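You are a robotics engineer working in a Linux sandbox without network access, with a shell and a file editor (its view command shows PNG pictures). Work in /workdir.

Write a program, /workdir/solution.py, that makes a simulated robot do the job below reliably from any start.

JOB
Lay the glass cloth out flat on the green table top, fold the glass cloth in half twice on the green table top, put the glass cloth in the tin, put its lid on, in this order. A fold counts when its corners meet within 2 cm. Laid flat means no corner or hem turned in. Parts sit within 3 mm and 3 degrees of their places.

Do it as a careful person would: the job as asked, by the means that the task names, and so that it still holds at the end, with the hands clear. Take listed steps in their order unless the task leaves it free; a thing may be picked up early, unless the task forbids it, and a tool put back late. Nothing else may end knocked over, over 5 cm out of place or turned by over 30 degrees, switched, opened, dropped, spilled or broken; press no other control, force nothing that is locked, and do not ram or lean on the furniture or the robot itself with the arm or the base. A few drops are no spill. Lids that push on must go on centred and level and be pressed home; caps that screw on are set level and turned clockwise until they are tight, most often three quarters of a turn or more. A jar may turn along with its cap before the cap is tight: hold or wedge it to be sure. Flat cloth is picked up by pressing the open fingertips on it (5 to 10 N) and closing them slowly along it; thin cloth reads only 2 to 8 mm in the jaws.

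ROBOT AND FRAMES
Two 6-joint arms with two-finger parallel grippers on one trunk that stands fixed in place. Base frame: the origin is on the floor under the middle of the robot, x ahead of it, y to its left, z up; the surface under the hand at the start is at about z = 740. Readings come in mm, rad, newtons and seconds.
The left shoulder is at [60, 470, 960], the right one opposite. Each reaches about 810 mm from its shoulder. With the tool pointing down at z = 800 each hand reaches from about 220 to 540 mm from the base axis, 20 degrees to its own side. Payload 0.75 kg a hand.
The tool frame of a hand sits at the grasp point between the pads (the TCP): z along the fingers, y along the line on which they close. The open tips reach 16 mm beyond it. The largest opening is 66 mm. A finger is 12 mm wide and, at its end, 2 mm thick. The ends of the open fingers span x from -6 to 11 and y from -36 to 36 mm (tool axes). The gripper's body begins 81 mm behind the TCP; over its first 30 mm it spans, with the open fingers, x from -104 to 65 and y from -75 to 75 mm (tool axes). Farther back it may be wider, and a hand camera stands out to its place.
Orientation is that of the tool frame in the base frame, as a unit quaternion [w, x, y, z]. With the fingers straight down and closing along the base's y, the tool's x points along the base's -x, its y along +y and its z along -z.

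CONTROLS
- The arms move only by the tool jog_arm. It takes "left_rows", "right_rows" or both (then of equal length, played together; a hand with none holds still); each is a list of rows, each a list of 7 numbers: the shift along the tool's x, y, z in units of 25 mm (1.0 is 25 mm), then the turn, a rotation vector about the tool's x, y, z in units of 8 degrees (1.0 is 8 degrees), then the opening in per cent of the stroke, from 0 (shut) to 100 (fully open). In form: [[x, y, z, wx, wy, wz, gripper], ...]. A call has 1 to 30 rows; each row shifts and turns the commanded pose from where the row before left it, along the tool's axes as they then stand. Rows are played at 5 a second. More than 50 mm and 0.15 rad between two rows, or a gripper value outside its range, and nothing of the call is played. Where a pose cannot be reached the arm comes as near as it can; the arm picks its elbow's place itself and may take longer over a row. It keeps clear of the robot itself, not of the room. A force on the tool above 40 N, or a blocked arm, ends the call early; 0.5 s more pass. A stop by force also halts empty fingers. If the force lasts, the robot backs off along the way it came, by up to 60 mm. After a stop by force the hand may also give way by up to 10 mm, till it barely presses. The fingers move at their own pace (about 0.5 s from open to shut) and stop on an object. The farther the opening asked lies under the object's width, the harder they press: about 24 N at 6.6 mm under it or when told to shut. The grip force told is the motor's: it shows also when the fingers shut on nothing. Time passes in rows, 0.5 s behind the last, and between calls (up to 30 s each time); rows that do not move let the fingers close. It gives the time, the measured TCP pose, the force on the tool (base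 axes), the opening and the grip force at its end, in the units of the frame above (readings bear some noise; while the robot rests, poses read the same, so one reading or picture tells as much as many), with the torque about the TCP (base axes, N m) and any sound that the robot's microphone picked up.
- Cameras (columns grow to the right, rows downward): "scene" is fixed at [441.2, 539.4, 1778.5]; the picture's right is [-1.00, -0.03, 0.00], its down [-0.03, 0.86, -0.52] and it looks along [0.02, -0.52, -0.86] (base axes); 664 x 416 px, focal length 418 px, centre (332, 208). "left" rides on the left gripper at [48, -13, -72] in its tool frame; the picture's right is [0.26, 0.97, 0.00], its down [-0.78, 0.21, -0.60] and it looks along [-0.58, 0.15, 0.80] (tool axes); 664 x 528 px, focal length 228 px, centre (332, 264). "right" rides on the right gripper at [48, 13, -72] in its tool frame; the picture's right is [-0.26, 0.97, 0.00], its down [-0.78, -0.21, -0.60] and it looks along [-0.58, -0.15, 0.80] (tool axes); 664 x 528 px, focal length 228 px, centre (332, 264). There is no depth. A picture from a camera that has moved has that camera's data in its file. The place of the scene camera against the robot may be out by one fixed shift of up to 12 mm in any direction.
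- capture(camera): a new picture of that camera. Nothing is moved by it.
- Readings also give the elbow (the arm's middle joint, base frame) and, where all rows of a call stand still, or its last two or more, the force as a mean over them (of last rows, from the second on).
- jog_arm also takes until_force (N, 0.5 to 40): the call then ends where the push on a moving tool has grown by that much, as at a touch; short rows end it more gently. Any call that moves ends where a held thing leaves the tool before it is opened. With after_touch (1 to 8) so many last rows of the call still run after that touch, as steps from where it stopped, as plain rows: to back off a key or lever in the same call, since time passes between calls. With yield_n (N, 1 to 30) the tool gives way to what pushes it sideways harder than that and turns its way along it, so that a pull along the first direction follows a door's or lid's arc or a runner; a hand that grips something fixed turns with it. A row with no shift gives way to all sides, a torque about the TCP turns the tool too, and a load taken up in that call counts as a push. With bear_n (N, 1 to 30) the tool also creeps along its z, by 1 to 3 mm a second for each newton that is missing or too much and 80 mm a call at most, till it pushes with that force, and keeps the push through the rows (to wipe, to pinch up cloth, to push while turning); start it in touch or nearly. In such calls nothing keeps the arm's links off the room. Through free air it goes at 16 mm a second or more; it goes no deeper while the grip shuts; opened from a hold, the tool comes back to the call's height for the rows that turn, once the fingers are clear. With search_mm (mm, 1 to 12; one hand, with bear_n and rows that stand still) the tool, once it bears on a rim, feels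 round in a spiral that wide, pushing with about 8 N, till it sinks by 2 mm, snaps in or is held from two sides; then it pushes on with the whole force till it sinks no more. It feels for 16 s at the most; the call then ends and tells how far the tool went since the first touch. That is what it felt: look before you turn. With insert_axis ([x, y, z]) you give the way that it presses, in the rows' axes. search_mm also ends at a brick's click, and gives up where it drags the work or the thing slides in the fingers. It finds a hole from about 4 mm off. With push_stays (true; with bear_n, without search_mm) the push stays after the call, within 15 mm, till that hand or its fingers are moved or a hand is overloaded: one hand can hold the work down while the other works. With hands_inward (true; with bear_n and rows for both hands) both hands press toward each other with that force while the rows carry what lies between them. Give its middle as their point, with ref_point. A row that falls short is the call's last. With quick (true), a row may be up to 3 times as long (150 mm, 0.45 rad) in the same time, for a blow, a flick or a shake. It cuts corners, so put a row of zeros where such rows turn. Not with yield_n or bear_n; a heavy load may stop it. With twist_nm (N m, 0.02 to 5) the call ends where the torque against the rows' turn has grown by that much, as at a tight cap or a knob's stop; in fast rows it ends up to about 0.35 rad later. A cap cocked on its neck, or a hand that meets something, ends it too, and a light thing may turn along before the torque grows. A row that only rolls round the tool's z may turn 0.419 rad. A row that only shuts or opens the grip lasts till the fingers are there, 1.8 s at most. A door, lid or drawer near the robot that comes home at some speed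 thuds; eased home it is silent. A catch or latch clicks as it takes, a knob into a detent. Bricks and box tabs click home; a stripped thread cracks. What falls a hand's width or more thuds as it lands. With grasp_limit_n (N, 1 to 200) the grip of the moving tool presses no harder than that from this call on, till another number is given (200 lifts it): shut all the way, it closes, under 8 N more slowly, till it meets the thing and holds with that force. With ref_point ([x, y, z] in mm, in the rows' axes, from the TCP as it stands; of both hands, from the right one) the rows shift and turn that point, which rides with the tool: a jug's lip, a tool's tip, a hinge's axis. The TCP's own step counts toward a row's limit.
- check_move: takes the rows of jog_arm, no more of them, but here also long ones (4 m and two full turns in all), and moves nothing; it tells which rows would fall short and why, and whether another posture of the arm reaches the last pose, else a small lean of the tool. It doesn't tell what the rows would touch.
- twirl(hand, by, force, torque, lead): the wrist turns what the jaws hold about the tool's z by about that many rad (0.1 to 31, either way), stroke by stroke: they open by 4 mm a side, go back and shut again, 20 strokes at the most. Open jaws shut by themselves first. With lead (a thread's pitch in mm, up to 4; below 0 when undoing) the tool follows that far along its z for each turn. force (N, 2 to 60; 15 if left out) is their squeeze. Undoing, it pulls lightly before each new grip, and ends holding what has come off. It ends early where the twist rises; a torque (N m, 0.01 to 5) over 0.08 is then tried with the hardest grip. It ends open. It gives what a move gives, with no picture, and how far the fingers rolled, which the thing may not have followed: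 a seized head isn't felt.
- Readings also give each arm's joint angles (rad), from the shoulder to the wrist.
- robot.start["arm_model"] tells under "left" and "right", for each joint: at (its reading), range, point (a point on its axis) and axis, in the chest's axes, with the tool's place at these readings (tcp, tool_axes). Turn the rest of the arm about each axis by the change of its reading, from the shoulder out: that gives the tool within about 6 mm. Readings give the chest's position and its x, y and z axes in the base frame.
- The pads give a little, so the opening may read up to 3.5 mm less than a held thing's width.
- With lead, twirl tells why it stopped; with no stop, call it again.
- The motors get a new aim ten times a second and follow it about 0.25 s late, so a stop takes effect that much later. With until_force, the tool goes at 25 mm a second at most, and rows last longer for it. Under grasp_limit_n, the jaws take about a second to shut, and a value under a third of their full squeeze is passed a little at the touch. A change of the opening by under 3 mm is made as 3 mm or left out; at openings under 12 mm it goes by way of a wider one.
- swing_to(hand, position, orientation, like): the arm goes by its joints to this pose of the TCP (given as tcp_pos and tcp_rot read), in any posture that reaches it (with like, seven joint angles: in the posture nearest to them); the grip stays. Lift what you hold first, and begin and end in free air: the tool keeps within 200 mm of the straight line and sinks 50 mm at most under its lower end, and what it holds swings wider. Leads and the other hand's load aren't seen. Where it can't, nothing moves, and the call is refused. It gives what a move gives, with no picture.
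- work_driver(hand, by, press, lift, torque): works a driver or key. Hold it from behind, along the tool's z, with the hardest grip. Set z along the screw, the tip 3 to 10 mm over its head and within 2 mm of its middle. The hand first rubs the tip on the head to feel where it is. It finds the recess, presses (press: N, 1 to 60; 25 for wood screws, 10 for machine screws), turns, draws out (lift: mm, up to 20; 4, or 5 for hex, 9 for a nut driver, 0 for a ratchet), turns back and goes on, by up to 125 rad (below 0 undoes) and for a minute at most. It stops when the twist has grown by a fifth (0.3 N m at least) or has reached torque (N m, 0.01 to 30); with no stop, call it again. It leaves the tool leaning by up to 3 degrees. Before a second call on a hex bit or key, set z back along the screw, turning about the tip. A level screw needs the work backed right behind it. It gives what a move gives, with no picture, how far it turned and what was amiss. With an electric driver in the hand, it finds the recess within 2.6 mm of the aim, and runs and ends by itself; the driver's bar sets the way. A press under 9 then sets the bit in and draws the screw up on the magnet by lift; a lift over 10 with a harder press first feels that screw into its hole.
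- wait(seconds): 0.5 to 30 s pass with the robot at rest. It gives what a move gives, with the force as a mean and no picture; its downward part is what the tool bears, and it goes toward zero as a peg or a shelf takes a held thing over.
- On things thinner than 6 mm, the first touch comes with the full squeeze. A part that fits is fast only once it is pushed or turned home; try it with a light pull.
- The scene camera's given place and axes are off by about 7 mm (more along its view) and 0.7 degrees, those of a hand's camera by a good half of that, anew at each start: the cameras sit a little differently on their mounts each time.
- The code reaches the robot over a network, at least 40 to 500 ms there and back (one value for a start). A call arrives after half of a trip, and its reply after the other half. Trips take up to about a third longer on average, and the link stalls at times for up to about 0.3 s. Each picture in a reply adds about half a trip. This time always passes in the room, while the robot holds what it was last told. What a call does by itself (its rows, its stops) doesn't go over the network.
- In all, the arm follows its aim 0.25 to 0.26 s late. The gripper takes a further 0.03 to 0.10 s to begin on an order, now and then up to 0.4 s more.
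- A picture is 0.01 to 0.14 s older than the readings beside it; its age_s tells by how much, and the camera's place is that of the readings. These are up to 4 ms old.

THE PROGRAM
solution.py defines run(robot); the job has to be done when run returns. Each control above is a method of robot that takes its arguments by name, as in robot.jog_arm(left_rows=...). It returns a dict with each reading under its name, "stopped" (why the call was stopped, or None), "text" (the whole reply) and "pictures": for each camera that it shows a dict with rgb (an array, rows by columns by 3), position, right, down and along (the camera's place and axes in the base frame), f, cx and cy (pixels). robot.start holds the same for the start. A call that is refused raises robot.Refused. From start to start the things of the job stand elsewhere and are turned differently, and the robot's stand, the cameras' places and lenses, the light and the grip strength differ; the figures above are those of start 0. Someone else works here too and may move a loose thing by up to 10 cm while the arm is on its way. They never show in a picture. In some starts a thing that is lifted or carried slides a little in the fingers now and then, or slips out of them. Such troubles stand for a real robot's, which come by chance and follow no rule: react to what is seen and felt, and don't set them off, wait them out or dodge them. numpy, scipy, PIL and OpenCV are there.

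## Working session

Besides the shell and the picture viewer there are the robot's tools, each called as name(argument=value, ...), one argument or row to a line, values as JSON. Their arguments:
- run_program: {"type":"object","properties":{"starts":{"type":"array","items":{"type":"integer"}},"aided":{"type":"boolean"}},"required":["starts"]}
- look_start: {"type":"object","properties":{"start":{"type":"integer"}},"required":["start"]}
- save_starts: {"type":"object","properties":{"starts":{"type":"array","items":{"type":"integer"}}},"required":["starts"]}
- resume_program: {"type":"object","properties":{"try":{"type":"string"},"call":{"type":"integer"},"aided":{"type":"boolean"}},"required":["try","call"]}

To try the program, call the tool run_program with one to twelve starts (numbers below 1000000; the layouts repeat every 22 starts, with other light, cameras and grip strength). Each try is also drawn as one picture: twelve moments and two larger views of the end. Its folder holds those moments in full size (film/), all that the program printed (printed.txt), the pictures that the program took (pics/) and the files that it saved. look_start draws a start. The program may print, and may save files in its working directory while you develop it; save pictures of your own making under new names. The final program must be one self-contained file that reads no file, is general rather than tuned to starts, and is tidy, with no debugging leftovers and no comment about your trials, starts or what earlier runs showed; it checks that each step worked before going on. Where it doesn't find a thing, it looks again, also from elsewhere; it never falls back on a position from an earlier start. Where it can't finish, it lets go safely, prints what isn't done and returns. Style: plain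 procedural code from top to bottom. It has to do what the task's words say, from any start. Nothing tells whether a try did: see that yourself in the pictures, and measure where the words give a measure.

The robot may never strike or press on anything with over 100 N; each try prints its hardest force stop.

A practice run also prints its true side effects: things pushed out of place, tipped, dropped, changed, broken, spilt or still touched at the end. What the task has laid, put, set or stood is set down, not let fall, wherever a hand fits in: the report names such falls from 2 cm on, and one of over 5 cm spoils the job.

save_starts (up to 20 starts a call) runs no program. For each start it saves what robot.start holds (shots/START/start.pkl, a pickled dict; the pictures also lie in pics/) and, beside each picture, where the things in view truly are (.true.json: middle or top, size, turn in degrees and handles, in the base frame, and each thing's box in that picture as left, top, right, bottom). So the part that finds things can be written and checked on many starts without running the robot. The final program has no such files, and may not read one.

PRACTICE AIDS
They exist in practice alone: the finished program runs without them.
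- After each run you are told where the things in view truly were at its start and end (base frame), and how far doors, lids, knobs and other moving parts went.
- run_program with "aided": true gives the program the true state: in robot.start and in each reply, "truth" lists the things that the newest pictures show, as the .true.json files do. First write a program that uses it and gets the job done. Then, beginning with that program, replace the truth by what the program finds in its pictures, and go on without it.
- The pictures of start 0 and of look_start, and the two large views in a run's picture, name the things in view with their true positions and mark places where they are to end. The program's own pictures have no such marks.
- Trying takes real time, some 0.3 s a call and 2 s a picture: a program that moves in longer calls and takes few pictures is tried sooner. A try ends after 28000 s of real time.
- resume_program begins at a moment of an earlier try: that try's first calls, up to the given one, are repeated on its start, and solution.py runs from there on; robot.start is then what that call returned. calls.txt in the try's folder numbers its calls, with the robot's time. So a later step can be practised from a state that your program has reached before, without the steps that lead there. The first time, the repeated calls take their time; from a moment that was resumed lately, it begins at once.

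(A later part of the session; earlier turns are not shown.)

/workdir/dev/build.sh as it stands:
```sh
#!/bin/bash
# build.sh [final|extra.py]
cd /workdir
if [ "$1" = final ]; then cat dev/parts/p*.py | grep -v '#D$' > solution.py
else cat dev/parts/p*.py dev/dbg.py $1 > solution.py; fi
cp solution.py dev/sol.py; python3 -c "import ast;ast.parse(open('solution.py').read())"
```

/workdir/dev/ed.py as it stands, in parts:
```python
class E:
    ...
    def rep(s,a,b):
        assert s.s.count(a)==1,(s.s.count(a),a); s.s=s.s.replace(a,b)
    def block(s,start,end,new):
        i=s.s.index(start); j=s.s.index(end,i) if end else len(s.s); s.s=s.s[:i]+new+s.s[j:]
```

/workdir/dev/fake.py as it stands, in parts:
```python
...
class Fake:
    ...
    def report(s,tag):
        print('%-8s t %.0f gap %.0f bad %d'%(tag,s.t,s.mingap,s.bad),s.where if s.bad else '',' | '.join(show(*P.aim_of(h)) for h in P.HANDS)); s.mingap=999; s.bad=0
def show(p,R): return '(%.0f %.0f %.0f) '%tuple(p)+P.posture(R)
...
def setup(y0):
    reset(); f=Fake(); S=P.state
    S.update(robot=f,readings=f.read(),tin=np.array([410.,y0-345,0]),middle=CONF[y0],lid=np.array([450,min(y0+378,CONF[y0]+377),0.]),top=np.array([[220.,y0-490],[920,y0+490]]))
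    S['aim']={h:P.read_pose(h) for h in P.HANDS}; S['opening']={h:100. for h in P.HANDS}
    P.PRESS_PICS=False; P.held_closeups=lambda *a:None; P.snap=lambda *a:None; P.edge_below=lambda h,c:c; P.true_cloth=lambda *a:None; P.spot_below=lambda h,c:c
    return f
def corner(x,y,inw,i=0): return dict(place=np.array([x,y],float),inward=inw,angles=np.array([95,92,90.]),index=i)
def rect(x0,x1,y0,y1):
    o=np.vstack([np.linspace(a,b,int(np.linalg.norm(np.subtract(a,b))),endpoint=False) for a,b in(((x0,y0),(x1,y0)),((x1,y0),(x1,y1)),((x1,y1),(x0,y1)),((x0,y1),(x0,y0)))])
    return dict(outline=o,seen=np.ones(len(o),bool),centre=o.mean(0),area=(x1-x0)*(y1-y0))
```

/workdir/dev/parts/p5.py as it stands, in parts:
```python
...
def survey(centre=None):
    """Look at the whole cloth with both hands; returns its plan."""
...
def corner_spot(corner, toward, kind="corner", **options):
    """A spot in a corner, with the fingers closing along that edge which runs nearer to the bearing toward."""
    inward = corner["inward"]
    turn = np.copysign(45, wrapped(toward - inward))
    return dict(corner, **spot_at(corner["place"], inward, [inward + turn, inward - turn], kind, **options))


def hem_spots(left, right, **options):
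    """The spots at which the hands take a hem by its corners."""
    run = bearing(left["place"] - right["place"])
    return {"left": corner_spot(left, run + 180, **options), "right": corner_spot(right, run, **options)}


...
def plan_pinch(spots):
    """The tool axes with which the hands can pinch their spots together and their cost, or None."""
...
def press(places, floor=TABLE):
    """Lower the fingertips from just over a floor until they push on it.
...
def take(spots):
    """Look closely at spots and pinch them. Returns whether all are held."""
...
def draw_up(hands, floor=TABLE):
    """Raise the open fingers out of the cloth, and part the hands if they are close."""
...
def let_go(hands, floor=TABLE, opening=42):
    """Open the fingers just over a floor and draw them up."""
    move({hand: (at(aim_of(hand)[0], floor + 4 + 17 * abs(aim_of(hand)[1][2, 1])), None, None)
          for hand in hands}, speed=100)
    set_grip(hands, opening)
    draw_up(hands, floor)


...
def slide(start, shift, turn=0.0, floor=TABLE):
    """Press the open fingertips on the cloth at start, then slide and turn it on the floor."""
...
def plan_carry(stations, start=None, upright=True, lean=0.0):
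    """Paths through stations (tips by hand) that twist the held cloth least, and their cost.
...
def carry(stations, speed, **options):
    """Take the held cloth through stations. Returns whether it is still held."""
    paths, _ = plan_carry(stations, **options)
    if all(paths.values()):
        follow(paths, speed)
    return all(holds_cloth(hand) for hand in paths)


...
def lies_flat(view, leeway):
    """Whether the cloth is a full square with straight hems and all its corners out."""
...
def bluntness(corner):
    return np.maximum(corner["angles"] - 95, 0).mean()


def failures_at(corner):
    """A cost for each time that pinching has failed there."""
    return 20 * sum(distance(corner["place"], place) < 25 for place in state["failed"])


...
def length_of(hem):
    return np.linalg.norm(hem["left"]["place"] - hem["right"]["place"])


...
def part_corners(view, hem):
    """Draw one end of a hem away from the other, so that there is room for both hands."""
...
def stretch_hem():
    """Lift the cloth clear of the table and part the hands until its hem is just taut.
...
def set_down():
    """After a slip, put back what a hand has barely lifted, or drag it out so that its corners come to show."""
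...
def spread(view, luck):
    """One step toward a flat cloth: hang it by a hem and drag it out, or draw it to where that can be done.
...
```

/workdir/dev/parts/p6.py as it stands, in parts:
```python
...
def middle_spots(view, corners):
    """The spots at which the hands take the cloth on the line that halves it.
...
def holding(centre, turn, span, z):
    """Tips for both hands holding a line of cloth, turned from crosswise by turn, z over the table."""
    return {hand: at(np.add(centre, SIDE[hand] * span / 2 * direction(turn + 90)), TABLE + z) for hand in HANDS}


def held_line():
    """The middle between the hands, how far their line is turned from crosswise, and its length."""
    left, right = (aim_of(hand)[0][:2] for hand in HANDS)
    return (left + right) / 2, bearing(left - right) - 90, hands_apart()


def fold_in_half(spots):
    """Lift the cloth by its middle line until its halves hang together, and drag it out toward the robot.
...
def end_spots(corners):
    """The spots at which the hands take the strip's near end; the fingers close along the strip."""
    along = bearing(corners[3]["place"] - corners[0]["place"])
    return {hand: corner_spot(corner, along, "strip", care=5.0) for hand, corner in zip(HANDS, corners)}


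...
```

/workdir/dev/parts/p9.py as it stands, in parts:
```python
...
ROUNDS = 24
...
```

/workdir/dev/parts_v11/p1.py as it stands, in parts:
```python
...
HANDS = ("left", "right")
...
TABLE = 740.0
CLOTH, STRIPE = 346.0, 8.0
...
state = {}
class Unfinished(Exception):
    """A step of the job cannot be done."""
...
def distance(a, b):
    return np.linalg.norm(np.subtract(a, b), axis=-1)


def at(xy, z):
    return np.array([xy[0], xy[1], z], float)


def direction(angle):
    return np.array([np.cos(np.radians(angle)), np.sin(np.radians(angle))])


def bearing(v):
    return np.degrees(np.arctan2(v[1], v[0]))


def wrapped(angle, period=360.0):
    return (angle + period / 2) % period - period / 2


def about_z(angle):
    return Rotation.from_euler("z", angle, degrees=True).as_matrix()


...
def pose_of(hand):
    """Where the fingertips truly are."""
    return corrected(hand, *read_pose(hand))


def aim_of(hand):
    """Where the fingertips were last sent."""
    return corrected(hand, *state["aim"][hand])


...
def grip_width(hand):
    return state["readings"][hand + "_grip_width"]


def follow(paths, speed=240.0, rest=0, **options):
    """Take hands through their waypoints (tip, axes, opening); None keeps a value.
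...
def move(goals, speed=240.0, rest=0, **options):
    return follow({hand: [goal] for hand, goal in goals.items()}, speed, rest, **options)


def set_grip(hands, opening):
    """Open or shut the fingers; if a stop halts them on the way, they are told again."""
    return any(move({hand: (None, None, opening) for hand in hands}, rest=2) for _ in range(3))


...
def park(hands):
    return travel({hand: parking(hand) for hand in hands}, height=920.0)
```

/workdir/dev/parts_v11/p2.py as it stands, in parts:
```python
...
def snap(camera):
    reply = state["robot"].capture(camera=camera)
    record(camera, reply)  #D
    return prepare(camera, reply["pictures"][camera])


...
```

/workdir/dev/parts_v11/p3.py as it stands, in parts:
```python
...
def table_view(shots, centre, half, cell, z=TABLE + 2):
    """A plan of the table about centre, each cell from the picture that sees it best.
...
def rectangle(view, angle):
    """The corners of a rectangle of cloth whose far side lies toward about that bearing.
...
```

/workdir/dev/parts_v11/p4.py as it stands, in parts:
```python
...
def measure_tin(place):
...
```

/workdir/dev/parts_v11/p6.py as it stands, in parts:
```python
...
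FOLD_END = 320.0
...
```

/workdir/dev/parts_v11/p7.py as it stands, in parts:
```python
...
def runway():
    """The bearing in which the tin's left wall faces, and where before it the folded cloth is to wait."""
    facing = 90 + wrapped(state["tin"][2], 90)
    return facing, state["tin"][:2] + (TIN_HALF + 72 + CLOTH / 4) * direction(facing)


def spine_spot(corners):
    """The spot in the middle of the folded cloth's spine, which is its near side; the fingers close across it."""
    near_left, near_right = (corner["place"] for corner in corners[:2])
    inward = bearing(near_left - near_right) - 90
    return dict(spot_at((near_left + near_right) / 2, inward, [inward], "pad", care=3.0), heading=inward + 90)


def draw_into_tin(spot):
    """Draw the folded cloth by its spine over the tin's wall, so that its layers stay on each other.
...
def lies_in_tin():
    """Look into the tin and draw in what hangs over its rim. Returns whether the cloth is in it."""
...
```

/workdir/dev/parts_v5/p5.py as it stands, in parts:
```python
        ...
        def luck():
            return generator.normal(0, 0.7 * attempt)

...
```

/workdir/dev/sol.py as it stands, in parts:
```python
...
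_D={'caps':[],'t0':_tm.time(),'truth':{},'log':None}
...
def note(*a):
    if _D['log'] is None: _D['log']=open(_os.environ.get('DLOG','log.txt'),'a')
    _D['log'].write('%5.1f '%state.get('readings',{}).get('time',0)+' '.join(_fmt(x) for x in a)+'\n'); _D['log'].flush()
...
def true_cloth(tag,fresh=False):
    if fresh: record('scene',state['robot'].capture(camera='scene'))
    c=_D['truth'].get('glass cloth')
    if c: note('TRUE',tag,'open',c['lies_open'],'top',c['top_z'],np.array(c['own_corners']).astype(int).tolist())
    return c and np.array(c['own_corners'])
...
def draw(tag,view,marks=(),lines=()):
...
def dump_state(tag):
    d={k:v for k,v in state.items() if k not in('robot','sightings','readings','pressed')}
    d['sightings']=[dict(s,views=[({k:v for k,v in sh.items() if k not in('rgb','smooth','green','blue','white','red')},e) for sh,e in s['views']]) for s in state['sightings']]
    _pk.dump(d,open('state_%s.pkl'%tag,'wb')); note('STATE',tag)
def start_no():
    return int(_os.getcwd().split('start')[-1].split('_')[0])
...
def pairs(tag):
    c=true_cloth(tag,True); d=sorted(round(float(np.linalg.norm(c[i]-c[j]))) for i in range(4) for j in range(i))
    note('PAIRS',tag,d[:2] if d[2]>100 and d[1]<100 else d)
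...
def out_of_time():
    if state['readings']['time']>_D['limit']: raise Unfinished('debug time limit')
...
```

```bash
cd /workdir; cat dev/lg.sh dev/t9.py; sed -n 1,200p dev/fake.py; for s in 0 1 2 3 4 5 7 9 10 13 16 18; do echo "== $s"; grep -E "flat\?|TRUE survey| lay " runs/041_start$s/log.txt | grep -B1 -E "flat\? \(" | cut -c1-190 | grep -v '^--' | head -14; done
```

```text
#!/bin/bash
# lg.sh run starts... : compact log
r=$1; shift
for s in "$@"; do echo "== $s"; grep -E "${G:-ROUND|EMPTY|SLIP|LOST|UNFIN|FOLD|pull|TRUE (hang|fold)|corner .*\(\)$}" runs/${r}_start$s/log.txt | cut -c1-${W:-130}; done
import sys,os,time; sys.path.insert(0,'/workdir/dev')
import fake, sol as S, numpy as np
from fake import *
op,ol,oc=S.pinch,S.let_go,S.carry
V=os.environ.get('V')
def pin(spots,axes):
    f.held=4.5; op(spots,axes); f.report('pinch')
def lg(h,*a,**k):
    f.report('end'); ol(h,*a,**k)
def ca(st,sp,**k):
    p,c=S.plan_carry(st,**k); r=oc(st,sp,**k)
    if V:
        for w in zip(*p.values()): print('      ',' | '.join(show(*x[:2]) for x in w))
    if c/len(st)>110 or f.bad or f.mingap<15: f.report('c %.0f'%(c/len(st)))
    return r
S.pinch,S.let_go,S.carry=pin,lg,ca; S.measure_tin=lambda *a:None; S.pairs=S.draw=S.dump_state=S.true_thing=S.closeup=lambda *a:None
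S.note=lambda *a:print(*a) if a[0] in('lay','smooth') else None
S.to_middle_line=lambda *a:np.zeros(2); S.table_view=lambda *a:None; S.redness=lambda *a:np.zeros(3)
def R(c,a,l,w):
    v=rect(-l/2,l/2,-w/2,w/2); v['outline']=v['outline']@S.about_z(a)[:2,:2].T+c; v['centre']=np.array(c); return v
def prep(y0):
    global f
    f=setup(y0); S.state.update(failed=[],hung=0,pulls=0,done=0,lays=0,misses=0); S.state["put back"]=0; S.state['pinched']={}; print('==',y0)
    S.find=lambda s,k,n=None,l=0:(n,); S.state['top'][0,0]=210
    S.state['lid']=np.array([590.,y0+370,0]); return f
if __name__=='__main__':
  for y0 in [int(a) for a in sys.argv[1:]] or (-135,-85,-35,65,165):
    prep(y0); a,b=S.plan_folds(); S.SOUND_PLEAT[1]=(0,9)
    S.fold(S.middle_spots(None,S.rectangle(R([427,S.state['middle']],0,350,350),0),"sheet"),a); S.park(S.HANDS)
    st=S.rectangle(R(S.centre_of(a),a[1],175,350),a[1]-np.sign(a[1])*90)
    for ok in (0,1):
        S.SOUND_PLEAT[2]=(0,9*ok)
        print(S.fold(S.middle_spots(None,st,"strip"),b)); f.report('done'); S.park(S.HANDS)
import sys; sys.path.insert(0,'/workdir/dev')
from off import *
from scipy.spatial.transform import Rotation as Rot
class Fake:
    Refused=RuntimeError
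    def __init__(s,verbose=True):
        s.pose={h:(P.parking(h)[0]-P.parking(h)[1]@P.TIP,P.parking(h)[1]) for h in P.HANDS}; s.g={h:66. for h in P.HANDS}; s.t=0; s.mingap=999; s.bad=0; s.held=2.5
    def read(s):
        r={'time':s.t,'stopped':None,'text':''}
        for h,(p,R) in s.pose.items():
            x,y,z,w=Rot.from_matrix(R).as_quat(); tip=p+R@P.TIP
            r.update({h+'_tcp_pos':list(p),h+'_tcp_rot':[w,x,y,z],h+'_grip_width':s.g[h],h+'_joint angles':[0]*7,h+'_force':[0,0,max(0,742-tip[2])*1.5]})
        return r
    def jog_arm(s,**k):
        n=max(len(v) for a,v in k.items() if a.endswith('_rows')); assert n<=30
        for i in range(n):
            for h in P.HANDS:
                if h+'_rows' in k:
                    r=np.array(k[h+'_rows'][i]); p,R=s.pose[h]
                    assert np.linalg.norm(r[:3])<=2 and np.linalg.norm(r[3:6])*8<=8.59
                    s.pose[h]=(p+R@r[:3]*25,R@Rot.from_rotvec(np.radians(r[3:6]*8)).as_matrix()); s.g[h]=max(s.held,r[6]*.66)
                    p,R=s.pose[h]
                    if not P.within_reach(h,p+R@P.TIP,R,-8) or not P.clear_of_things(p+R@P.TIP+[3,0,8],R): s.bad+=1; s.where=(h,p+R@P.TIP,P.within_reach(h,p+R@P.TIP,R,-8))
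            s.mingap=min(s.mingap,P.gap_between(*[P.arm_balls(h,p+R@P.TIP,R) for h,(p,R) in s.pose.items()]))
        s.t+=n*.2+.7
        return s.read()
    def swing_to(s,**k): return s.read()
    def report(s,tag):
        print('%-8s t %.0f gap %.0f bad %d'%(tag,s.t,s.mingap,s.bad),s.where if s.bad else '',' | '.join(show(*P.aim_of(h)) for h in P.HANDS)); s.mingap=999; s.bad=0
def show(p,R): return '(%.0f %.0f %.0f) '%tuple(p)+P.posture(R)
CONF={-35:0,65:46,-135:-88,-85:-42,165:146}
def setup(y0):
    reset(); f=Fake(); S=P.state
    S.update(robot=f,readings=f.read(),tin=np.array([410.,y0-345,0]),middle=CONF[y0],lid=np.array([450,min(y0+378,CONF[y0]+377),0.]),top=np.array([[220.,y0-490],[920,y0+490]]))
    S['aim']={h:P.read_pose(h) for h in P.HANDS}; S['opening']={h:100. for h in P.HANDS}
    P.PRESS_PICS=False; P.held_closeups=lambda *a:None; P.snap=lambda *a:None; P.edge_below=lambda h,c:c; P.true_cloth=lambda *a:None; P.spot_below=lambda h,c:c
    return f
def corner(x,y,inw,i=0): return dict(place=np.array([x,y],float),inward=inw,angles=np.array([95,92,90.]),index=i)
def rect(x0,x1,y0,y1):
    o=np.vstack([np.linspace(a,b,int(np.linalg.norm(np.subtract(a,b))),endpoint=False) for a,b in(((x0,y0),(x1,y0)),((x1,y0),(x1,y1)),((x1,y1),(x0,y1)),((x0,y1),(x0,y0)))])
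    return dict(outline=o,seen=np.ones(len(o),bool),centre=o.mean(0),area=(x1-x0)*(y1-y0))
== 0
132.0 TRUE survey open 0.89 top 771.0 ((262 70 741) (282 -245 742) (524 -250 755) (590 69 742))
132.0 flat? ([353.4 321.1 334.3 350.9] [18.9 29.2 28.2 3.3] [2.01 23.6 1.52 2.87])
175.7 TRUE survey open 0.96 top 765.0 ((267 49 741) (308 -300 752) (630 -259 765) (619 72 741))
175.7 flat? ([359.5 338.3 346.3 358.0] [9.2 -6.1 11.5 1.95] [1.92 2.16 1.80 1.80])
221.3 TRUE survey open 0.99 top 762.0 ((239 61 741) (263 -290 741) (607 -265 762) (594 76 741))
221.3 flat? ([352.2 352.9 356.4 360.1] [2.28 -2.13 13.7 3.8] [2.17 2.40 1.48 1.29])
264.1 TRUE survey open 0.99 top 749.0 ((256 91 741) (262 -263 743) (616 -255 748) (608 92 741))
264.1 flat? ([357.9 355.3 357.4 355.2] [2.75 3.3 5.9 1.78] [1.81 0.81 1.21 0.66])
== 1
122.6 TRUE survey open 0.97 top 752.0 ((204 140 746) (254 -194 747) (600 -150 747) (539 197 741))
122.6 flat? ([353.3 358.9 346.8 361.5] [20.6 13.5 1.69 8.9] [15.4 2.04 3.8 2.14])
170.6 TRUE survey open 0.99 top 751.0 ((284 196 746) (265 -155 749) (613 -176 746) (624 177 748))
170.6 flat? ([359.2 352.3 356.4 351.7] [5.2 8.4 0.92 5.6] [2.41 1.41 3.0 1.49])
== 2
159.7 TRUE survey open 0.95 top 756.0 ((208 207 741) (230 -127 754) (563 -135 746) (543 215 742))
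159.7 flat? ([339.3 356.7 355.4 340.8] [-0.45 12.6 8.2 9.6] [2.36 4.7 3.2 7.7])
213.8 TRUE survey open 0.99 top 755.0 ((259 179 741) (293 -155 755) (629 -150 741) (608 194 741))
213.8 flat? ([351.1 363.5 353.5 351.2] [2.31 20.3 4.3 6.9] [2.91 1.14 1.24 0.97])
264.2 TRUE survey open 0.99 top 755.0 ((248 170 741) (293 -164 755) (630 -150 741) (598 194 741))
264.2 flat? ([350.9 365.0 353.3 352.1] [2.60 18.9 3.1 6.3] [2.55 1.54 1.33 1.03])
317.4 TRUE survey open 1.00 top 753.0 ((259 197 749) (243 -148 753) (583 -185 741) (609 159 741))
317.4 flat? ([354.1 361.1 355.2 351.2] [2.66 12.2 5.2 7.9] [3.3 0.94 1.16 0.83])
371.0 TRUE survey open 0.98 top 754.0 ((265 183 750) (278 -161 754) (621 -161 741) (614 186 741))
371.0 flat? ([356.5 361.9 353.9 346.5] [3.1 16.7 6.1 0.20] [3.0 1.00 2.54 1.48])
420.8 TRUE survey open 0.99 top 757.0 ((259 179 750) (277 -165 754) (620 -163 741) (601 183 757))
420.8 flat? ([356.2 363.1 355.4 347.8] [3.2 16.8 4.4 6.8] [2.32 0.84 1.21 1.41])
470.0 TRUE survey open 1.00 top 756.0 ((256 178 749) (276 -165 754) (619 -162 741) (601 181 756))
470.0 flat? ([357.2 363.8 356.1 349.0] [2.81 16.6 4.8 7.4] [2.17 0.72 1.01 1.24])
== 3
108.8 TRUE survey open 0.98 top 750.0 ((236 166 741) (266 -187 742) (614 -157 745) (582 194 742))
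108.8 flat? ([345.0 357.6 346.1 358.0] [2.55 2.04 2.98 5.5] [2.51 1.94 4.3 1.53])
526.7 TRUE survey open 0.98 top 758.0 ((583 -143 755) (248 -216 758) (187 120 712) (514 198 741))
526.7 flat? ([363.3 372.4 344.0 315.4] [9.6 28.8 2.54 2.61] [17.2 13.3 1.45 1.09])
576.2 TRUE survey open 1.00 top 755.0 ((611 -161 747) (258 -148 746) (270 203 744) (615 184 744))
576.2 flat? ([352.3 359.9 352.3 355.9] [2.58 7.0 2.64 14.5] [3.4 1.08 3.3 1.33])
== 4
191.3 TRUE survey open 0.94 top 762.0 ((562 151 746) (578 -185 741) (233 -212 741) (223 116 742))
191.3 flat? ([345.3 351.4 343.8 349.2] [15.7 1.20 8.4 8.7] [7.2 3.8 6.1 2.88])
243.9 TRUE survey open 0.98 top 753.0 ((603 189 741) (631 -151 741) (279 -187 741) (265 160 742))
243.9 flat? ([355.1 354.6 355.7 355.3] [14.5 4.4 7.1 4.9] [3.7 1.80 3.6 1.91])
303.9 TRUE survey open 0.98 top 750.0 ((613 170 741) (609 -176 741) (261 -181 741) (259 174 744))
303.9 flat? ([353.9 349.1 359.4 361.0] [1.18 -1.06 6.8 7.9] [4.0 1.35 2.41 1.00])
362.4 TRUE survey open 0.93 top 755.0 ((605 164 741) (588 -181 741) (270 -179 741) (274 174 744))
362.4 flat? ([356.7 319.2 358.9 340.4] [3.4 0.44 5.2 10.0] [4.2 1.84 2.64 2.04])
417.2 TRUE survey open 0.98 top 751.0 ((606 187 741) (631 -152 741) (280 -185 741) (259 168 743))
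417.2 flat? ([355.9 354.0 354.3 354.3] [6.0 3.8 7.8 4.8] [3.3 1.17 2.90 1.79])
== 5
122.8 TRUE survey open 0.94 top 761.0 ((272 208 746) (216 -104 742) (566 -107 751) (520 204 741))
122.8 flat? ([346.2 366.7 353.6 332.0] [19.0 9.9 9.3 32.1] [5.1 1.28 3.3 13.4])
240.6 TRUE survey open 0.96 top 757.0 ((270 162 741) (357 -179 743) (673 -98 750) (608 230 741))
240.6 flat? ([356.9 343.8 356.8 348.5] [5.9 15.6 18.2 0.50] [2.90 6.7 3.2 1.64])
257.3 TRUE survey open 0.96 top 755.0 ((239 235 741) (276 -117 742) (605 -80 750) (588 249 741))
257.3 flat? ([357.0 342.4 348.7 354.4] [8.0 8.6 15.9 1.84] [2.83 7.1 3.3 1.68])
298.6 TRUE survey open 0.99 top 752.0 ((251 197 741) (271 -158 741) (621 -129 745) (604 212 741))
298.6 flat? ([359.4 351.1 357.8 356.9] [2.97 -0.12 7.9 6.7] [1.83 3.2 2.75 1.05])
580.8 TRUE survey open 0.86 top 755.0 ((545 238 747) (548 -113 741) (276 -110 748) (262 229 743))
580.8 flat? ([359.4 318.6 355.7 311.7] [7.1 6.0 5.0 1.56] [2.62 1.48 2.47 1.73])
== 7
112.2 TRUE survey open 0.98 top 751.0 ((233 220 745) (258 -128 748) (607 -104 747) (579 243 742))
112.2 flat? ([350.3 355.5 350.6 351.8] [2.82 2.02 4.1 7.9] [1.06 1.48 2.95 2.70])
== 9
154.5 TRUE survey open 0.91 top 765.0 ((272 113 743) (240 -220 741) (573 -264 751) (593 84 742))
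154.5 flat? ([346.4 328.1 351.1 334.9] [-6.2 13.8 7.0 6.7] [3.8 4.1 2.04 1.93])
204.2 TRUE survey open 1.00 top 749.0 ((266 99 741) (270 -254 743) (621 -255 749) (618 92 741))
204.2 flat? ([355.5 355.9 352.8 355.5] [3.2 5.9 0.51 5.7] [2.82 1.33 1.20 1.33])
== 10
132.6 TRUE survey open 0.95 top 754.0 ((281 206 741) (243 -144 741) (594 -151 741) (595 201 741))
132.6 flat? ([353.1 348.1 353.9 343.0] [0.92 2.90 4.9 7.1] [5.4 1.00 3.1 7.0])
173.8 TRUE survey open 0.99 top 746.0 ((267 167 741) (305 -185 742) (654 -143 744) (618 206 741))
173.8 flat? ([355.0 341.1 358.8 360.9] [4.9 -0.35 8.0 2.23] [3.6 0.89 2.54 0.99])
214.2 TRUE survey open 0.94 top 756.0 ((275 175 741) (287 -174 741) (631 -149 744) (592 202 741))
214.2 flat? ([352.7 334.9 361.8 328.0] [2.59 5.4 12.0 6.6] [4.5 4.6 2.15 2.69])
264.5 TRUE survey open 0.97 top 751.0 ((264 177 744) (265 -175 748) (606 -177 745) (610 177 741))
264.5 flat? ([350.9 336.3 362.2 356.7] [2.31 1.44 6.9 6.3] [3.7 1.36 1.90 1.29])
310.5 TRUE survey open 1.00 top 750.0 ((266 167 741) (295 -183 750) (644 -156 742) (615 195 741))
310.5 flat? ([356.1 342.8 359.4 362.8] [5.8 3.7 6.3 6.4] [3.9 1.19 2.52 1.64])
351.8 TRUE survey open 0.94 top 755.0 ((267 172 741) (277 -176 749) (621 -159 741) (584 192 741))
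351.8 flat? ([356.9 338.1 358.4 331.1] [4.3 7.8 9.7 8.4] [4.2 4.3 2.19 2.02])
398.0 TRUE survey open 0.99 top 752.0 ((267 173 745) (276 -173 751) (618 -172 741) (609 181 741))
398.0 flat? ([348.5 340.7 362.5 355.8] [2.11 4.7 6.1 9.7] [3.8 1.52 2.19 0.96])
== 13
133.4 TRUE survey open 0.95 top 763.0 ((214 130 742) (284 -180 750) (589 -191 748) (557 158 742))
133.4 flat? ([351.1 339.6 354.2 359.6] [7.7 32.5 4.5 7.1] [3.2 11.3 2.84 2.47])
175.0 TRUE survey open 1.00 top 753.0 ((263 157 742) (288 -179 753) (632 -180 745) (615 169 742))
175.0 flat? ([354.8 357.4 358.8 358.7] [6.2 15.2 1.84 5.2] [2.69 0.79 0.87 1.85])
219.3 TRUE survey open 0.99 top 753.0 ((265 141 742) (288 -196 753) (632 -191 746) (612 158 741))
219.3 flat? ([354.7 355.5 359.0 357.5] [5.9 14.5 7.5 2.82] [3.9 1.01 1.50 2.04])
261.1 TRUE survey open 0.99 top 753.0 ((266 153 742) (300 -184 753) (643 -169 747) (611 174 743))
261.1 flat? ([355.3 356.1 356.4 359.9] [6.7 14.8 5.7 6.7] [3.6 0.93 1.28 3.9])
306.3 TRUE survey open 0.98 top 754.0 ((261 143 742) (279 -197 752) (622 -191 750) (598 154 741))
306.3 flat? ([356.4 354.9 355.9 353.2] [7.4 13.8 7.3 5.4] [3.1 1.45 1.38 1.59])
351.0 TRUE survey open 0.99 top 754.0 ((265 145 742) (293 -192 752) (636 -182 752) (608 163 744))
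351.0 flat? ([353.9 355.9 359.1 360.7] [6.7 13.6 7.4 7.0] [3.6 1.16 1.30 1.79])
== 16
392.6 TRUE survey open 0.95 top 758.0 ((262 352 746) (588 287 741) (532 -55 741) (211 22 741))
392.6 flat? ([348.0 336.6 354.9 344.3] [-2.97 17.9 4.6 8.8] [5.7 4.4 2.21 5.3])
470.3 TRUE survey open 0.96 top 757.0 ((598 337 752) (581 0 741) (230 13 746) (256 355 741))
470.3 flat? ([345.9 352.8 349.6 352.0] [-7.3 3.2 6.4 9.5] [4.8 1.31 4.5 14.2])
483.1 TRUE survey open 0.96 top 757.0 ((598 337 752) (581 0 741) (230 13 746) (256 355 741))
483.1 flat? ([343.7 355.2 351.0 350.7] [-0.33 2.93 7.6 9.8] [4.3 1.76 4.2 4.3])
== 18
234.2 TRUE survey open 0.98 top 754.0 ((234 110 754) (222 -234 748) (572 -252 746) (583 101 741))
234.2 flat? ([359.9 351.8 357.2 357.3] [-0.93 6.6 4.4 4.0] [1.65 1.11 2.24 2.66])
```

```bash
cd /workdir; cat dev/ed.py; PYTHONPATH=dev python3 - <<'EOF'
from ed import E
with E('p5') as e:
    e.rep('''"sheet": (1, 43.0, 0.0, 12.0),
           "strip"''','''"top": (2, 32.0, 9.0, 14.0), "sheet": (1, 43.0, 0.0, 12.0),
           "strip"''')
    e.rep('''            draw_up([hand], floor)
            return
''','''            draw_up([hand], floor)
            state["spine"] += turn
            return
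''')
    e.rep('''    the corners that hung down (far: 1, near: -1) are truer than those that were held.
    """''','''    the corners that hung down (far: 1, near: -1) are truer than those that were held.
    Folded cloth has them across from its spine, where only the top layer is to be taken.
    """''')
    e.rep('''        trailing = (corner["place"][0] - view["centre"][0]) * (state["hung"] or -heaped)
        corner["doubt"] = luck() + failures_at(corner) + (
            0.5 * bluntness(corner) - 0.4 * trailing if heaped else bluntness(corner) - 0.025 * trailing)
''','''        offset = corner["place"] - view["centre"]
        trailing = -offset @ direction(state["spine"]) if state["folds"] else offset[0] * (state["hung"] or -heaped)
        corner["doubt"] = luck() + failures_at(corner) + (
            0.5 * bluntness(corner) - 0.4 * trailing if heaped or state["folds"] else bluntness(corner) - 0.025 * trailing)
''')
    e.rep('''hem_spots(left, right, care=0.3 if heaped else 1.0)))''','''hem_spots(left, right, kind="top" if state["folds"] else "corner", care=0.3 if heaped else 1.0)))''')
    e.rep('''    elif hems and length_of(hems[0]) < 150 and abs(centre[1] - state["middle"] / 2) < 170 and may_pull:
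        part_corners(view, hems[0])
''','''    elif hems and length_of(hems[0]) < 150 and abs(centre[1] - state["middle"] / 2) < 170 and may_pull:
        part_corners(view, hems[0])
        state["folds"] = 0
''')
    e.rep('''        centre, state["hung"] = None, 0
''','''        centre, state["hung"], state["folds"] = None, 0, 0
''')
    e.rep('''        state["lays"], state["pulls"], span = state["lays"] + 1, 0, stretch_hem()
''','''        state["lays"], state["pulls"], state["folds"], span = state["lays"] + 1, 0, 0, stretch_hem()
''')
    e.rep('''def lies_flat(view, leeway):
    """Whether the cloth is a full square with straight hems and all its corners out."""
''','''def lies_flat(view, leeway):
    """Whether the cloth is a full square with straight hems and all its corners out, give or take leeway."""
''')
with E('p6') as e:
    e.block('def end_spots','def let_go_of_end','''def end_spots(corners):
    """The spots at which the hands take the near end of a strip whose crease is on the right.

    The fingers close along the strip.
    """
    along = bearing(corners[1]["place"] - corners[0]["place"])
    return {"left": dict(corner_spot(corners[3], along, "strip", care=5.0), inset=18.0),
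            "right": corner_spot(corners[0], along, "strip", care=5.0)}


def lower_end(near, way=1):
    """The middle of the strip's end that lies on the table about there and how that is turned, or None."""
    view = table_view([snap(camera) for camera in HANDS + ("scene",)], near, 170, 1.0, TABLE + 3)
    draw("lower", view)  #D
    if view["outline"] is None:
        return None
    ahead, aside = way * (view["outline"][view["seen"]] - near).T
    between = np.abs(aside) < 62
    between &= ahead < ahead[between].min(initial=np.inf) + 25
    if between.sum() < 60:
        return None
    slope, end = np.polyfit(aside[between], ahead[between], 1)
    ahead, aside = ahead - end - slope * aside, aside + slope * (ahead - end)
    sides = [aside[(ahead > 15) & (ahead < 60) & (np.abs(aside - side * CLOTH / 4) < 40)] for side in (1, -1)]
    middles = [np.median(points) - side * (CLOTH / 4 + 2) for points, side in zip(sides, (1, -1)) if len(points) > 10]
    note("lower", near + [way * end, 0], -np.degrees(slope), middles)  #D
    return (near + way * np.array([end, np.mean(middles)]), -np.degrees(np.arctan(slope))) if middles else None


''')
    e.rep('(470, 160)]','(515, 150)]'); e.rep('np.array([470.0, y])','np.array([515.0, y])')
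    e.block('def folded_corners','    corners = rectangle(view, angle)','''def folded_corners(view):
    """The corners of the folded cloth, beginning with those of its spine, or None if its layers are astray.

    It is a rectangle of the right size only if its layers lie on each other.
    """
''')
    e.rep('corners = rectangle(view, angle)','corners = rectangle(view, state["spine"] + 180)')
    e.rep('''zip(corners, (CLOTH / 2, length) * 2)):
''','''zip(corners, (CLOTH / state["folds"], CLOTH / 2) * 2)):
        state["spine"] = bearing(corners[0]["place"] - corners[1]["place"]) + 90
''')
with E('p7') as e:
    e.rep("the folded cloth's spine, which is its near side; the fingers close across it.","the folded cloth's spine; the fingers close across it.")
with E('p9') as e:
    e.rep('"lays": 0, "done": 0,','"lays": 0, "done": 0,\n                  "folds": 0, "spine": 0.0,')
    e.block('def lay_fold_and_stow','def let_go_safely','''def slide_to(view, centre, spine, leeway):
    """Slide the folded cloth to centre and turn its spine to that bearing. Returns whether that was needed."""
    turn = wrapped(spine - state["spine"])
    needed = distance(view["centre"], centre) > 2.5 * leeway or abs(turn) > leeway
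    if needed:
        note("SLIDE", view["centre"], turn)  #D
        slide(view["centre"], centre - view["centre"], turn)
    return needed


def lay_fold_and_stow():
    """Look at the cloth and do what comes next for it, until it lies folded in the tin."""
    generator = np.random.default_rng(0)
    centre, spreads, leeway = None, 0, 0
    for _ in range(ROUNDS):
        view = survey(centre)
        note("ROUND", state["folds"], spreads, "area", view["area"] / CLOTH ** 2); draw("round", view); pairs("NOW"); dump_state("r%d" % _); out_of_time()  #D
        folded = state["folds"] and folded_corners(view)
        flat = lies_flat(view, leeway) and middle_spots(view, rectangle(view, 0))
        if folded and state["folds"] == 2:
            state["done"] = 2
            measure_tin(state["tin"])
            facing, centre = runway()
            if not slide_to(view, centre, facing + 180, 12) and draw_into_tin(spine_spot(folded)):
                if lies_in_tin():
                    return
                centre = None
        elif folded:
            centre = np.array([450.0, 0.6 * state["middle"]])
            if not slide_to(view, centre, -90, 14) and fold_again(end_spots(folded)):
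                centre = centre - [65, 0]
                state.update(folds=2, spine=state.get("g", 0.0))
        elif flat and plan_pinch(flat):
            centre, state["done"] = view["centre"], 1
            if fold_in_half(flat):
                centre = np.array([FOLD_END + CLOTH / 4, state["middle"]])
                state.update(folds=1, spine=180.0)
        else:
            leeway = min(leeway + 4 * lies_flat(view, 12), 10)
            centre = spread(view, lambda: generator.normal(0, 0.7 * spreads))
            spreads, state["done"] = min(spreads + 1, 6), 0
    raise Unfinished("the cloth does not come to lie as it should")


''')
EOF
cat > dev/x21.py <<'EOF'
_run,_fc=run,folded_corners
_G={'n':0}
def held_pair():
    c=true_cloth('held',True); m=held_line()[0]
    o=np.argsort(distance(c[:,:2],aim_of('left')[0][:2])+np.abs(c[:,2]-aim_of('left')[0][2]))
    return c,o
def folded_corners(view):
    r=_fc(view); c=true_cloth('chk'); d=sorted(float(np.linalg.norm(c[i]-c[j])) for i in range(4) for j in range(i))
    worst=d[1] if state['folds']==1 else d[5]; note('JUDGE',state['folds'],bool(r),worst)
    if worst>(23 if state['folds']==1 else 27): return None
    if not r:
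        r=rectangle(view,state['spine']+180)
        if r: state['spine']=bearing(r[0]['place']-r[1]['place'])+90
    return r
def ends(tag,near):
    c=true_cloth(tag,True); far=[i for i in range(4) if i not in near]
    tip=pose_of('left')[0]
    note('ENDS',tag,'held-tip',c[near[0]]-tip,c[near[1]]-tip,'heldpair',distance(*c[near]),'lowpair',distance(*c[far]),'low',c[far[0]],c[far[1]],'grips',[grip_width(h) for h in HANDS])
    return c,distance(*c[far])
def fold_again(spots):
    global BEYOND
    mode,wide,rel=_G['plan'][_G['n']%len(_G['plan'])]; _G['n']+=1
    c=true_cloth('before',True); near=list(np.argsort(c[:,0])[:2]); ends('before',near)
    for k in range(3):
        spots={h:dict(s,opening=64. if wide else 36.) for h,s in spots.items()}
        note('TRIAL',mode,'wide',wide,'rel',rel)
        if not take(spots): return False
        middle,lie,span=held_line(); ends('taken',near); [snap(h) for h in HANDS]
        held=carry([holding(middle+15*direction(lie),lie,span,70)],80,upright=False)
        c,_=ends('lifted',near); [snap(h) for h in HANDS]
        if held and c[near,2].min()>TABLE+45 or k==2: break
        carry([holding(middle-18*direction(lie),lie,span,14)],80,upright=False); let_go(HANDS); ends('putback',near); wide=not wide
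    edge,y=state['top'][0,0],middle[1]
    if mode=='S':
        way=[(middle[0]+100,210),(middle[0]+130,365)]
        for k in range(3):
            held=held and carry([holding([x,y],0,span,z) for x,z in way+[(edge-36,365),(edge-36,250),(edge+110,205),(515,150)]],170,upright=False)
            _,low=ends('out',near); seen=held and lower_end(np.array([310.,y]))
            if not held or k and low<14: break
            way=[(420,250),(330,365)]
        apex,sgn,bey=np.array([515.,y]),1,(26 if wide else 12); state['g']=0.
    else:
        held=held and carry([holding([x,y],0,span,z) for x,z in ((300,120),(285,160))],120,upright=False)
        ends('out',near); seen=held and lower_end(np.array([520.,y]),-1)
        apex,sgn,bey=np.array([285.,y]),-1,(-10 if wide else -4); state['g']=180.
    if not seen: set_down(); return True
    end,lie=seen; end=end+sgn*bey*direction(lie)
    st=[holding(end+s*(apex-end),(1-s)*lie,span,z) for s,z in ((.75,150),(.5,125),(.25,80),(.12,48))]
    carry(st,100,upright=False); ends('near',near)
    again=lower_end(seen[0],sgn)
    if again and distance(again[0],seen[0])<40: end,lie=again; end=end+sgn*bey*direction(lie)
    carry([holding(end+sgn*5*direction(lie),lie,span,28),holding(end,lie,span,18)],80,upright=False)
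    pairs('LAID'); ends('laid',near); note('AIM',end,lie,span,[pose_of(h)[0] for h in HANDS]); [snap(h) for h in HANDS]
    tips={h:aim_of(h)[0] for h in HANDS}; out=at(-sgn*direction(lie),0)
    if rel=='unpinch':
        move({h:(at(tips[h],TABLE+14),None,None) for h in HANDS},speed=60,rest=3); press({h:tips[h][:2] for h in HANDS},TABLE+6)
        t={h:aim_of(h)[0] for h in HANDS}; w=56 if wide else 32
        follow({h:[(t[h]+s*w/2*out,None,s*w) for s in (.4,.6,.8,1)] for h in HANDS}); move({h:(None,None,None) for h in HANDS},rest=2)
        draw_up(HANDS); pairs('UNPINCHED'); ends('unpinched',near)
    else:
        move({h:(at(tips[h],TABLE+11),None,None) for h in HANDS},speed=60); set_grip(HANDS,50 if wide else 30)
        pairs('OPENED'); ends('opened',near)
        if rel=='sweep':
            move({h:(at(tips[h]+(60 if wide else 42)*out,TABLE+12),None,None) for h in HANDS},speed=60); draw_up(HANDS); pairs('SWEPT'); ends('swept',near)
        else:
            move({h:(at(tips[h],TABLE+50),None,None) for h in HANDS},speed=100); set_grip(HANDS,14); pairs('UP'); ends('up',near); [snap(h) for h in HANDS]
            move({h:(at(tips[h],TABLE+24),None,None) for h in HANDS},speed=60,rest=3); press({h:tips[h][:2] for h in HANDS},TABLE+8)
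            draw_up(HANDS); pairs('PRESSED'); ends('pressed',near)
    return True
PLANS=[('S',0,'press'),('S',0,'unpinch'),('G',0,'sweep'),('S',1,'press'),('S',0,'sweep'),('G',0,'press'),('S',1,'unpinch'),('S',0,'press'),('G',1,'sweep'),('S',0,'unpinch'),('S',1,'sweep'),('G',0,'sweep')]
STARTS=[0,1,2,3,4,5,7,9,10,13,6,18]
def run(robot):
    k=STARTS.index(start_no()); _D['limit']=620; _G['plan']=[PLANS[k],PLANS[(k+5)%12]]
    _run(robot)
EOF
dev/build.sh dev/x21.py
cat > dev/t9.py <<'EOF'
import sys,os,time; sys.path.insert(0,'/workdir/dev')
import fake, sol as S, numpy as np
from fake import *
op,ol,oc=S.pinch,S.let_go,S.carry
V=os.environ.get('V')
def pin(spots,axes):
    f.held=4.5; op(spots,axes); f.report('pinch')
def lg(h,*a,**k):
    f.report('end'); ol(h,*a,**k)
def ca(st,sp,**k):
    p,c=S.plan_carry(st,**k); r=oc(st,sp,**k)
    if V:
        for w in zip(*p.values()): print('      ',' | '.join(show(*x[:2]) for x in w))
    if c/len(st)>110 or f.bad or f.mingap<15: f.report('c %.0f'%(c/len(st)))
    return r
S.pinch,S.let_go,S.carry=pin,lg,ca; S.measure_tin=lambda *a:None; S.pairs=S.draw=S.dump_state=S.true_thing=S.closeup=lambda *a:None
S.note=lambda *a:print(*a) if a[0] in('lay','smooth','TRIAL') else None
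S.to_middle_line=lambda *a:np.zeros(2); S.table_view=lambda *a:None; S.redness=lambda *a:np.zeros(3)
def R(c,a,l,w):
    v=rect(-l/2,l/2,-w/2,w/2); v['outline']=v['outline']@S.about_z(a)[:2,:2].T+c; v['centre']=np.array(c); return v
def prep(y0):
    global f
    f=setup(y0); S.state.update(failed=[],hung=0,pulls=0,done=0,lays=0,misses=0,folds=0,spine=0.); S.state['pinched']={}; print('==',y0)
    S.find=lambda s,k,n=None,l=0:(n,); S.state['top'][0,0]=210
    S.true_cloth=lambda *a:np.array([[0,0,900],[0,0,900],[1,0,0],[1,0,0.]])
    S.lower_end=lambda near,way=1:(near+[-10,5],3.)
    S.state['lid']=np.array([590.,y0+370,0]); return f
if __name__=='__main__':
  for y0 in [int(a) for a in sys.argv[1:]] or (-135,-35,65,165):
    prep(y0); m=S.state['middle']
    S.fold_in_half(S.middle_spots(None,S.rectangle(R([427,m],0,350,350),0))); S.park(S.HANDS)
    S.state.update(folds=1,spine=180.); c=np.array([450,.6*m]); v=R([406,m],0,175,350); print(bool(S._fc(v)),S.state['spine'])
    S.slide_to(v,c,-90,14); f.report('slid'); print(S.state['spine'])
    for plan in (('S',0,'press'),('G',1,'sweep'),('S',1,'unpinch')):
        S._G['plan']=[plan]; S.park(S.HANDS)
        S.fold_again(S.end_spots(S._fc(R(c,0,350,175)))); f.report('done')
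    S.park(S.HANDS); S.state.update(folds=2,spine=0.); v=R(c-[65,0],0,175,175); p=S._fc(v); fa,ce=S.runway(); S.slide_to(v,ce,fa+180,12); f.report('padslid'); print(S.state['spine'],S.spine_spot(S._fc(R(ce,0,175,175))))
EOF
cd /tmp; python3 /workdir/dev/t9.py
```

```text
class E:
    def __init__(s,name): s.p='/workdir/dev/'+(name if '/' in name or '.' in name else 'parts/%s.py'%name); s.s=open(s.p).read()
    def __enter__(s): return s
    def __exit__(s,t,*a):
        if t is None: open(s.p,'w').write(s.s)
    def rep(s,a,b):
        assert s.s.count(a)==1,(s.s.count(a),a); s.s=s.s.replace(a,b)
    def block(s,start,end,new):
        i=s.s.index(start); j=s.s.index(end,i) if end else len(s.s); s.s=s.s[:i]+new+s.s[j:]
== -135
pinch    t 14 gap 47 bad 0  (427 75 754) hd -90 tl -0 ro 0 | (427 -251 754) hd 90 tl -0 ro 0
end      t 23 gap 43 bad 0  (320 75 751) hd -90 tl 5 ro 35 | (320 -251 751) hd 90 tl -10 ro -35
True 180.0
slid     t 42 gap 43 bad 0  (150 200 930) hd -70 tl -0 ro 0 | (447 -56 830) hd 93 tl -0 ro 0
270.0
TRIAL S wide 0 rel press
pinch    t 61 gap 41 bad 0  (309 17 754) hd -90 tl 32 ro 0 | (304 -127 754) hd -90 tl -4 ro 0
done     t 95 gap 43 bad 13 ('left', array([294.6,  33.9, 737.4]), np.False_) (293 74 830) hd -85 tl 35 ro 0 | (303 -163 830) hd -85 tl -5 ro 0
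TRIAL G wide 1 rel sweep
pinch    t 116 gap 40 bad 0  (332 17 754) hd -90 tl 32 ro 0 | (332 -127 754) hd -90 tl -4 ro 0
done     t 130 gap 42 bad 5 ('right', array([ 561.3, -122.1,  771. ]), np.False_) (564 70 830) hd -87 tl 35 ro 0 | (559 -164 830) hd -87 tl -5 ro 0
TRIAL S wide 1 rel unpinch
pinch    t 152 gap 40 bad 0  (332 17 754) hd -90 tl 32 ro 0 | (332 -127 754) hd -90 tl -4 ro 0
done     t 182 gap 42 bad 11 ('left', array([280.4,  33.2, 735.2]), np.False_) (278 73 830) hd -87 tl 35 ro 0 | (290 -162 830) hd -87 tl -5 ro 0
padslid  t 201 gap 89 bad 0  (150 200 930) hd -70 tl -0 ro 0 | (407 -213 830) hd 7 tl -0 ro 0
-90.0 {'place': array([ 410. , -296.3]), 'inward': np.float64(90.0), 'edges': array([[0., 1.]]), 'heading': np.float64(180.0), 'layers': 4, 'care': 3.0, 'opening': 42.0, 'margin': -10.0, 'inset': 0.0}
== -35
pinch    t 13 gap 48 bad 0  (427 163 754) hd -90 tl -0 ro 0 | (427 -163 754) hd 90 tl -0 ro 0
end      t 22 gap 48 bad 0  (320 163 751) hd -90 tl 0 ro 35 | (320 -163 751) hd 90 tl 0 ro -35
True 180.0
slid     t 41 gap 48 bad 0  (446 5 830) hd -9 tl 15 ro 0 | (150 -200 930) hd 70 tl -0 ro 0
270.0
TRIAL S wide 0 rel press
pinch    t 61 gap 41 bad 5 ('left', array([294.1,  73. , 735. ]), np.False_) (309 70 754) hd -90 tl 32 ro 0 | (304 -75 754) hd -90 tl -4 ro 0
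done     t 94 gap 40 bad 4 ('left', array([293.5,  87.8, 734.8]), np.False_) (291 128 830) hd -85 tl 30 ro 0 | (304 -110 830) hd -85 tl -10 ro 0
TRIAL G wide 1 rel sweep
pinch    t 116 gap 41 bad 0  (332 70 754) hd -90 tl 32 ro 0 | (332 -75 754) hd -90 tl -4 ro 0
done     t 130 gap 42 bad 7 ('right', array([547.6, -81.5, 777.3]), np.False_) (564 123 830) hd -87 tl 35 ro 0 | (543 -124 830) hd -87 tl -10 ro -0
TRIAL S wide 1 rel unpinch
pinch    t 151 gap 41 bad 0  (332 70 754) hd -90 tl 32 ro 0 | (332 -75 754) hd -90 tl -4 ro 0
done     t 182 gap 40 bad 4 ('left', array([280.6,  84.9, 736.9]), np.False_) (279 125 830) hd -87 tl 30 ro 0 | (290 -110 830) hd -87 tl -10 ro 0
padslid  t 200 gap 68 bad 0  (150 200 930) hd -70 tl -0 ro 0 | (407 -114 830) hd 10 tl -0 ro 0
-90.0 {'place': array([ 410. , -196.3]), 'inward': np.float64(90.0), 'edges': array([[0., 1.]]), 'heading': np.float64(180.0), 'layers': 4, 'care': 3.0, 'opening': 42.0, 'margin': -10.0, 'inset': 0.0}
== 65
pinch    t 14 gap 48 bad 0  (427 209 754) hd -90 tl -0 ro 0 | (427 -117 754) hd 90 tl -0 ro 0
end      t 22 gap 48 bad 0  (320 209 751) hd -90 tl -5 ro 35 | (320 -117 751) hd 90 tl 5 ro -35
True 180.0
slid     t 41 gap 50 bad 0  (447 32 830) hd -6 tl 6 ro 0 | (150 -200 930) hd 70 tl -0 ro 0
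270.0
TRIAL S wide 0 rel press
pinch    t 61 gap 41 bad 13 ('right', array([301.9, -50.7, 733.8]), np.True_) (309 97 754) hd 90 tl -4 ro 0 | (304 -47 754) hd 90 tl 32 ro 0
done     t 95 gap 43 bad 0  (291 155 830) hd 95 tl -5 ro 0 | (304 -83 830) hd 95 tl 35 ro 0
TRIAL G wide 1 rel sweep
pinch    t 116 gap 41 bad 13 ('right', array([329.8, -50.8, 733.6]), np.True_) (332 97 754) hd 90 tl -4 ro 0 | (332 -47 754) hd 90 tl 32 ro 0
done     t 130 gap 42 bad 6 ('right', array([562.2, -42.9, 771. ]), np.False_) (556 156 830) hd 93 tl -5 ro 0 | (568 -79 830) hd 93 tl 35 ro 0
TRIAL S wide 1 rel unpinch
pinch    t 152 gap 41 bad 13 ('right', array([329.8, -50.8, 733.6]), np.True_) (332 97 754) hd 90 tl -4 ro 0 | (332 -47 754) hd 90 tl 32 ro 0
done     t 182 gap 42 bad 6 ('right', array([287.9, -43.4, 735.3]), np.False_) (279 152 830) hd 93 tl -5 ro 0 | (290 -83 830) hd 93 tl 35 ro 0
padslid  t 201 gap 114 bad 0  (407 -4 830) hd -99 tl 9 ro -0 | (150 -200 930) hd 70 tl -0 ro 0
-90.0 {'place': array([410. , -96.3]), 'inward': np.float64(90.0), 'edges': array([[0., 1.]]), 'heading': np.float64(180.0), 'layers': 4, 'care': 3.0, 'opening': 42.0, 'margin': -10.0, 'inset': 0.0}
== 165
pinch    t 14 gap 68 bad 0  (427 309 754) hd -90 tl -0 ro 0 | (427 -17 754) hd 90 tl 8 ro 0
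end      t 23 gap 51 bad 0  (320 309 751) hd -90 tl -20 ro 35 | (320 -17 751) hd 90 tl 10 ro -35
True 180.0
slid     t 43 gap 51 bad 0  (445 92 830) hd 2 tl -0 ro 0 | (150 -200 930) hd 70 tl -0 ro 0
270.0
TRIAL S wide 0 rel press
pinch    t 63 gap 37 bad 4 ('left', array([291.2, 159.6, 736.9]), np.False_) (309 157 754) hd -90 tl 28 ro 0 | (304 13 754) hd -90 tl -12 ro 0
done     t 97 gap 38 bad 8 ('right', array([301.9,  16. , 735.5]), np.True_) (292 213 830) hd -85 tl 25 ro 0 | (304 -24 830) hd -85 tl -20 ro 0
TRIAL G wide 1 rel sweep
pinch    t 118 gap 37 bad 0  (332 157 754) hd -90 tl 28 ro 0 | (332 13 754) hd -90 tl -12 ro 0
done     t 132 gap 38 bad 4 ('right', array([562.9,  16.4, 771. ]), np.False_) (564 211 830) hd -87 tl 30 ro 0 | (568 -20 830) hd -87 tl -20 ro 20
TRIAL S wide 1 rel unpinch
pinch    t 154 gap 37 bad 0  (332 157 754) hd -90 tl 28 ro 0 | (332 13 754) hd -90 tl -12 ro 0
done     t 185 gap 38 bad 21 ('left', array([279.4, 172.7, 762.7]), np.False_) (277 213 830) hd -87 tl 30 ro 0 | (292 -22 830) hd -87 tl -15 ro 0
padslid  t 204 gap 127 bad 0  (407 95 830) hd -95 tl -0 ro 0 | (150 -200 930) hd 70 tl -0 ro 0
-90.0 {'place': array([410. ,   3.7]), 'inward': np.float64(90.0), 'edges': array([[0., 1.]]), 'heading': np.float64(180.0), 'layers': 4, 'care': 3.0, 'opening': 42.0, 'margin': -10.0, 'inset': 0.0}
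```

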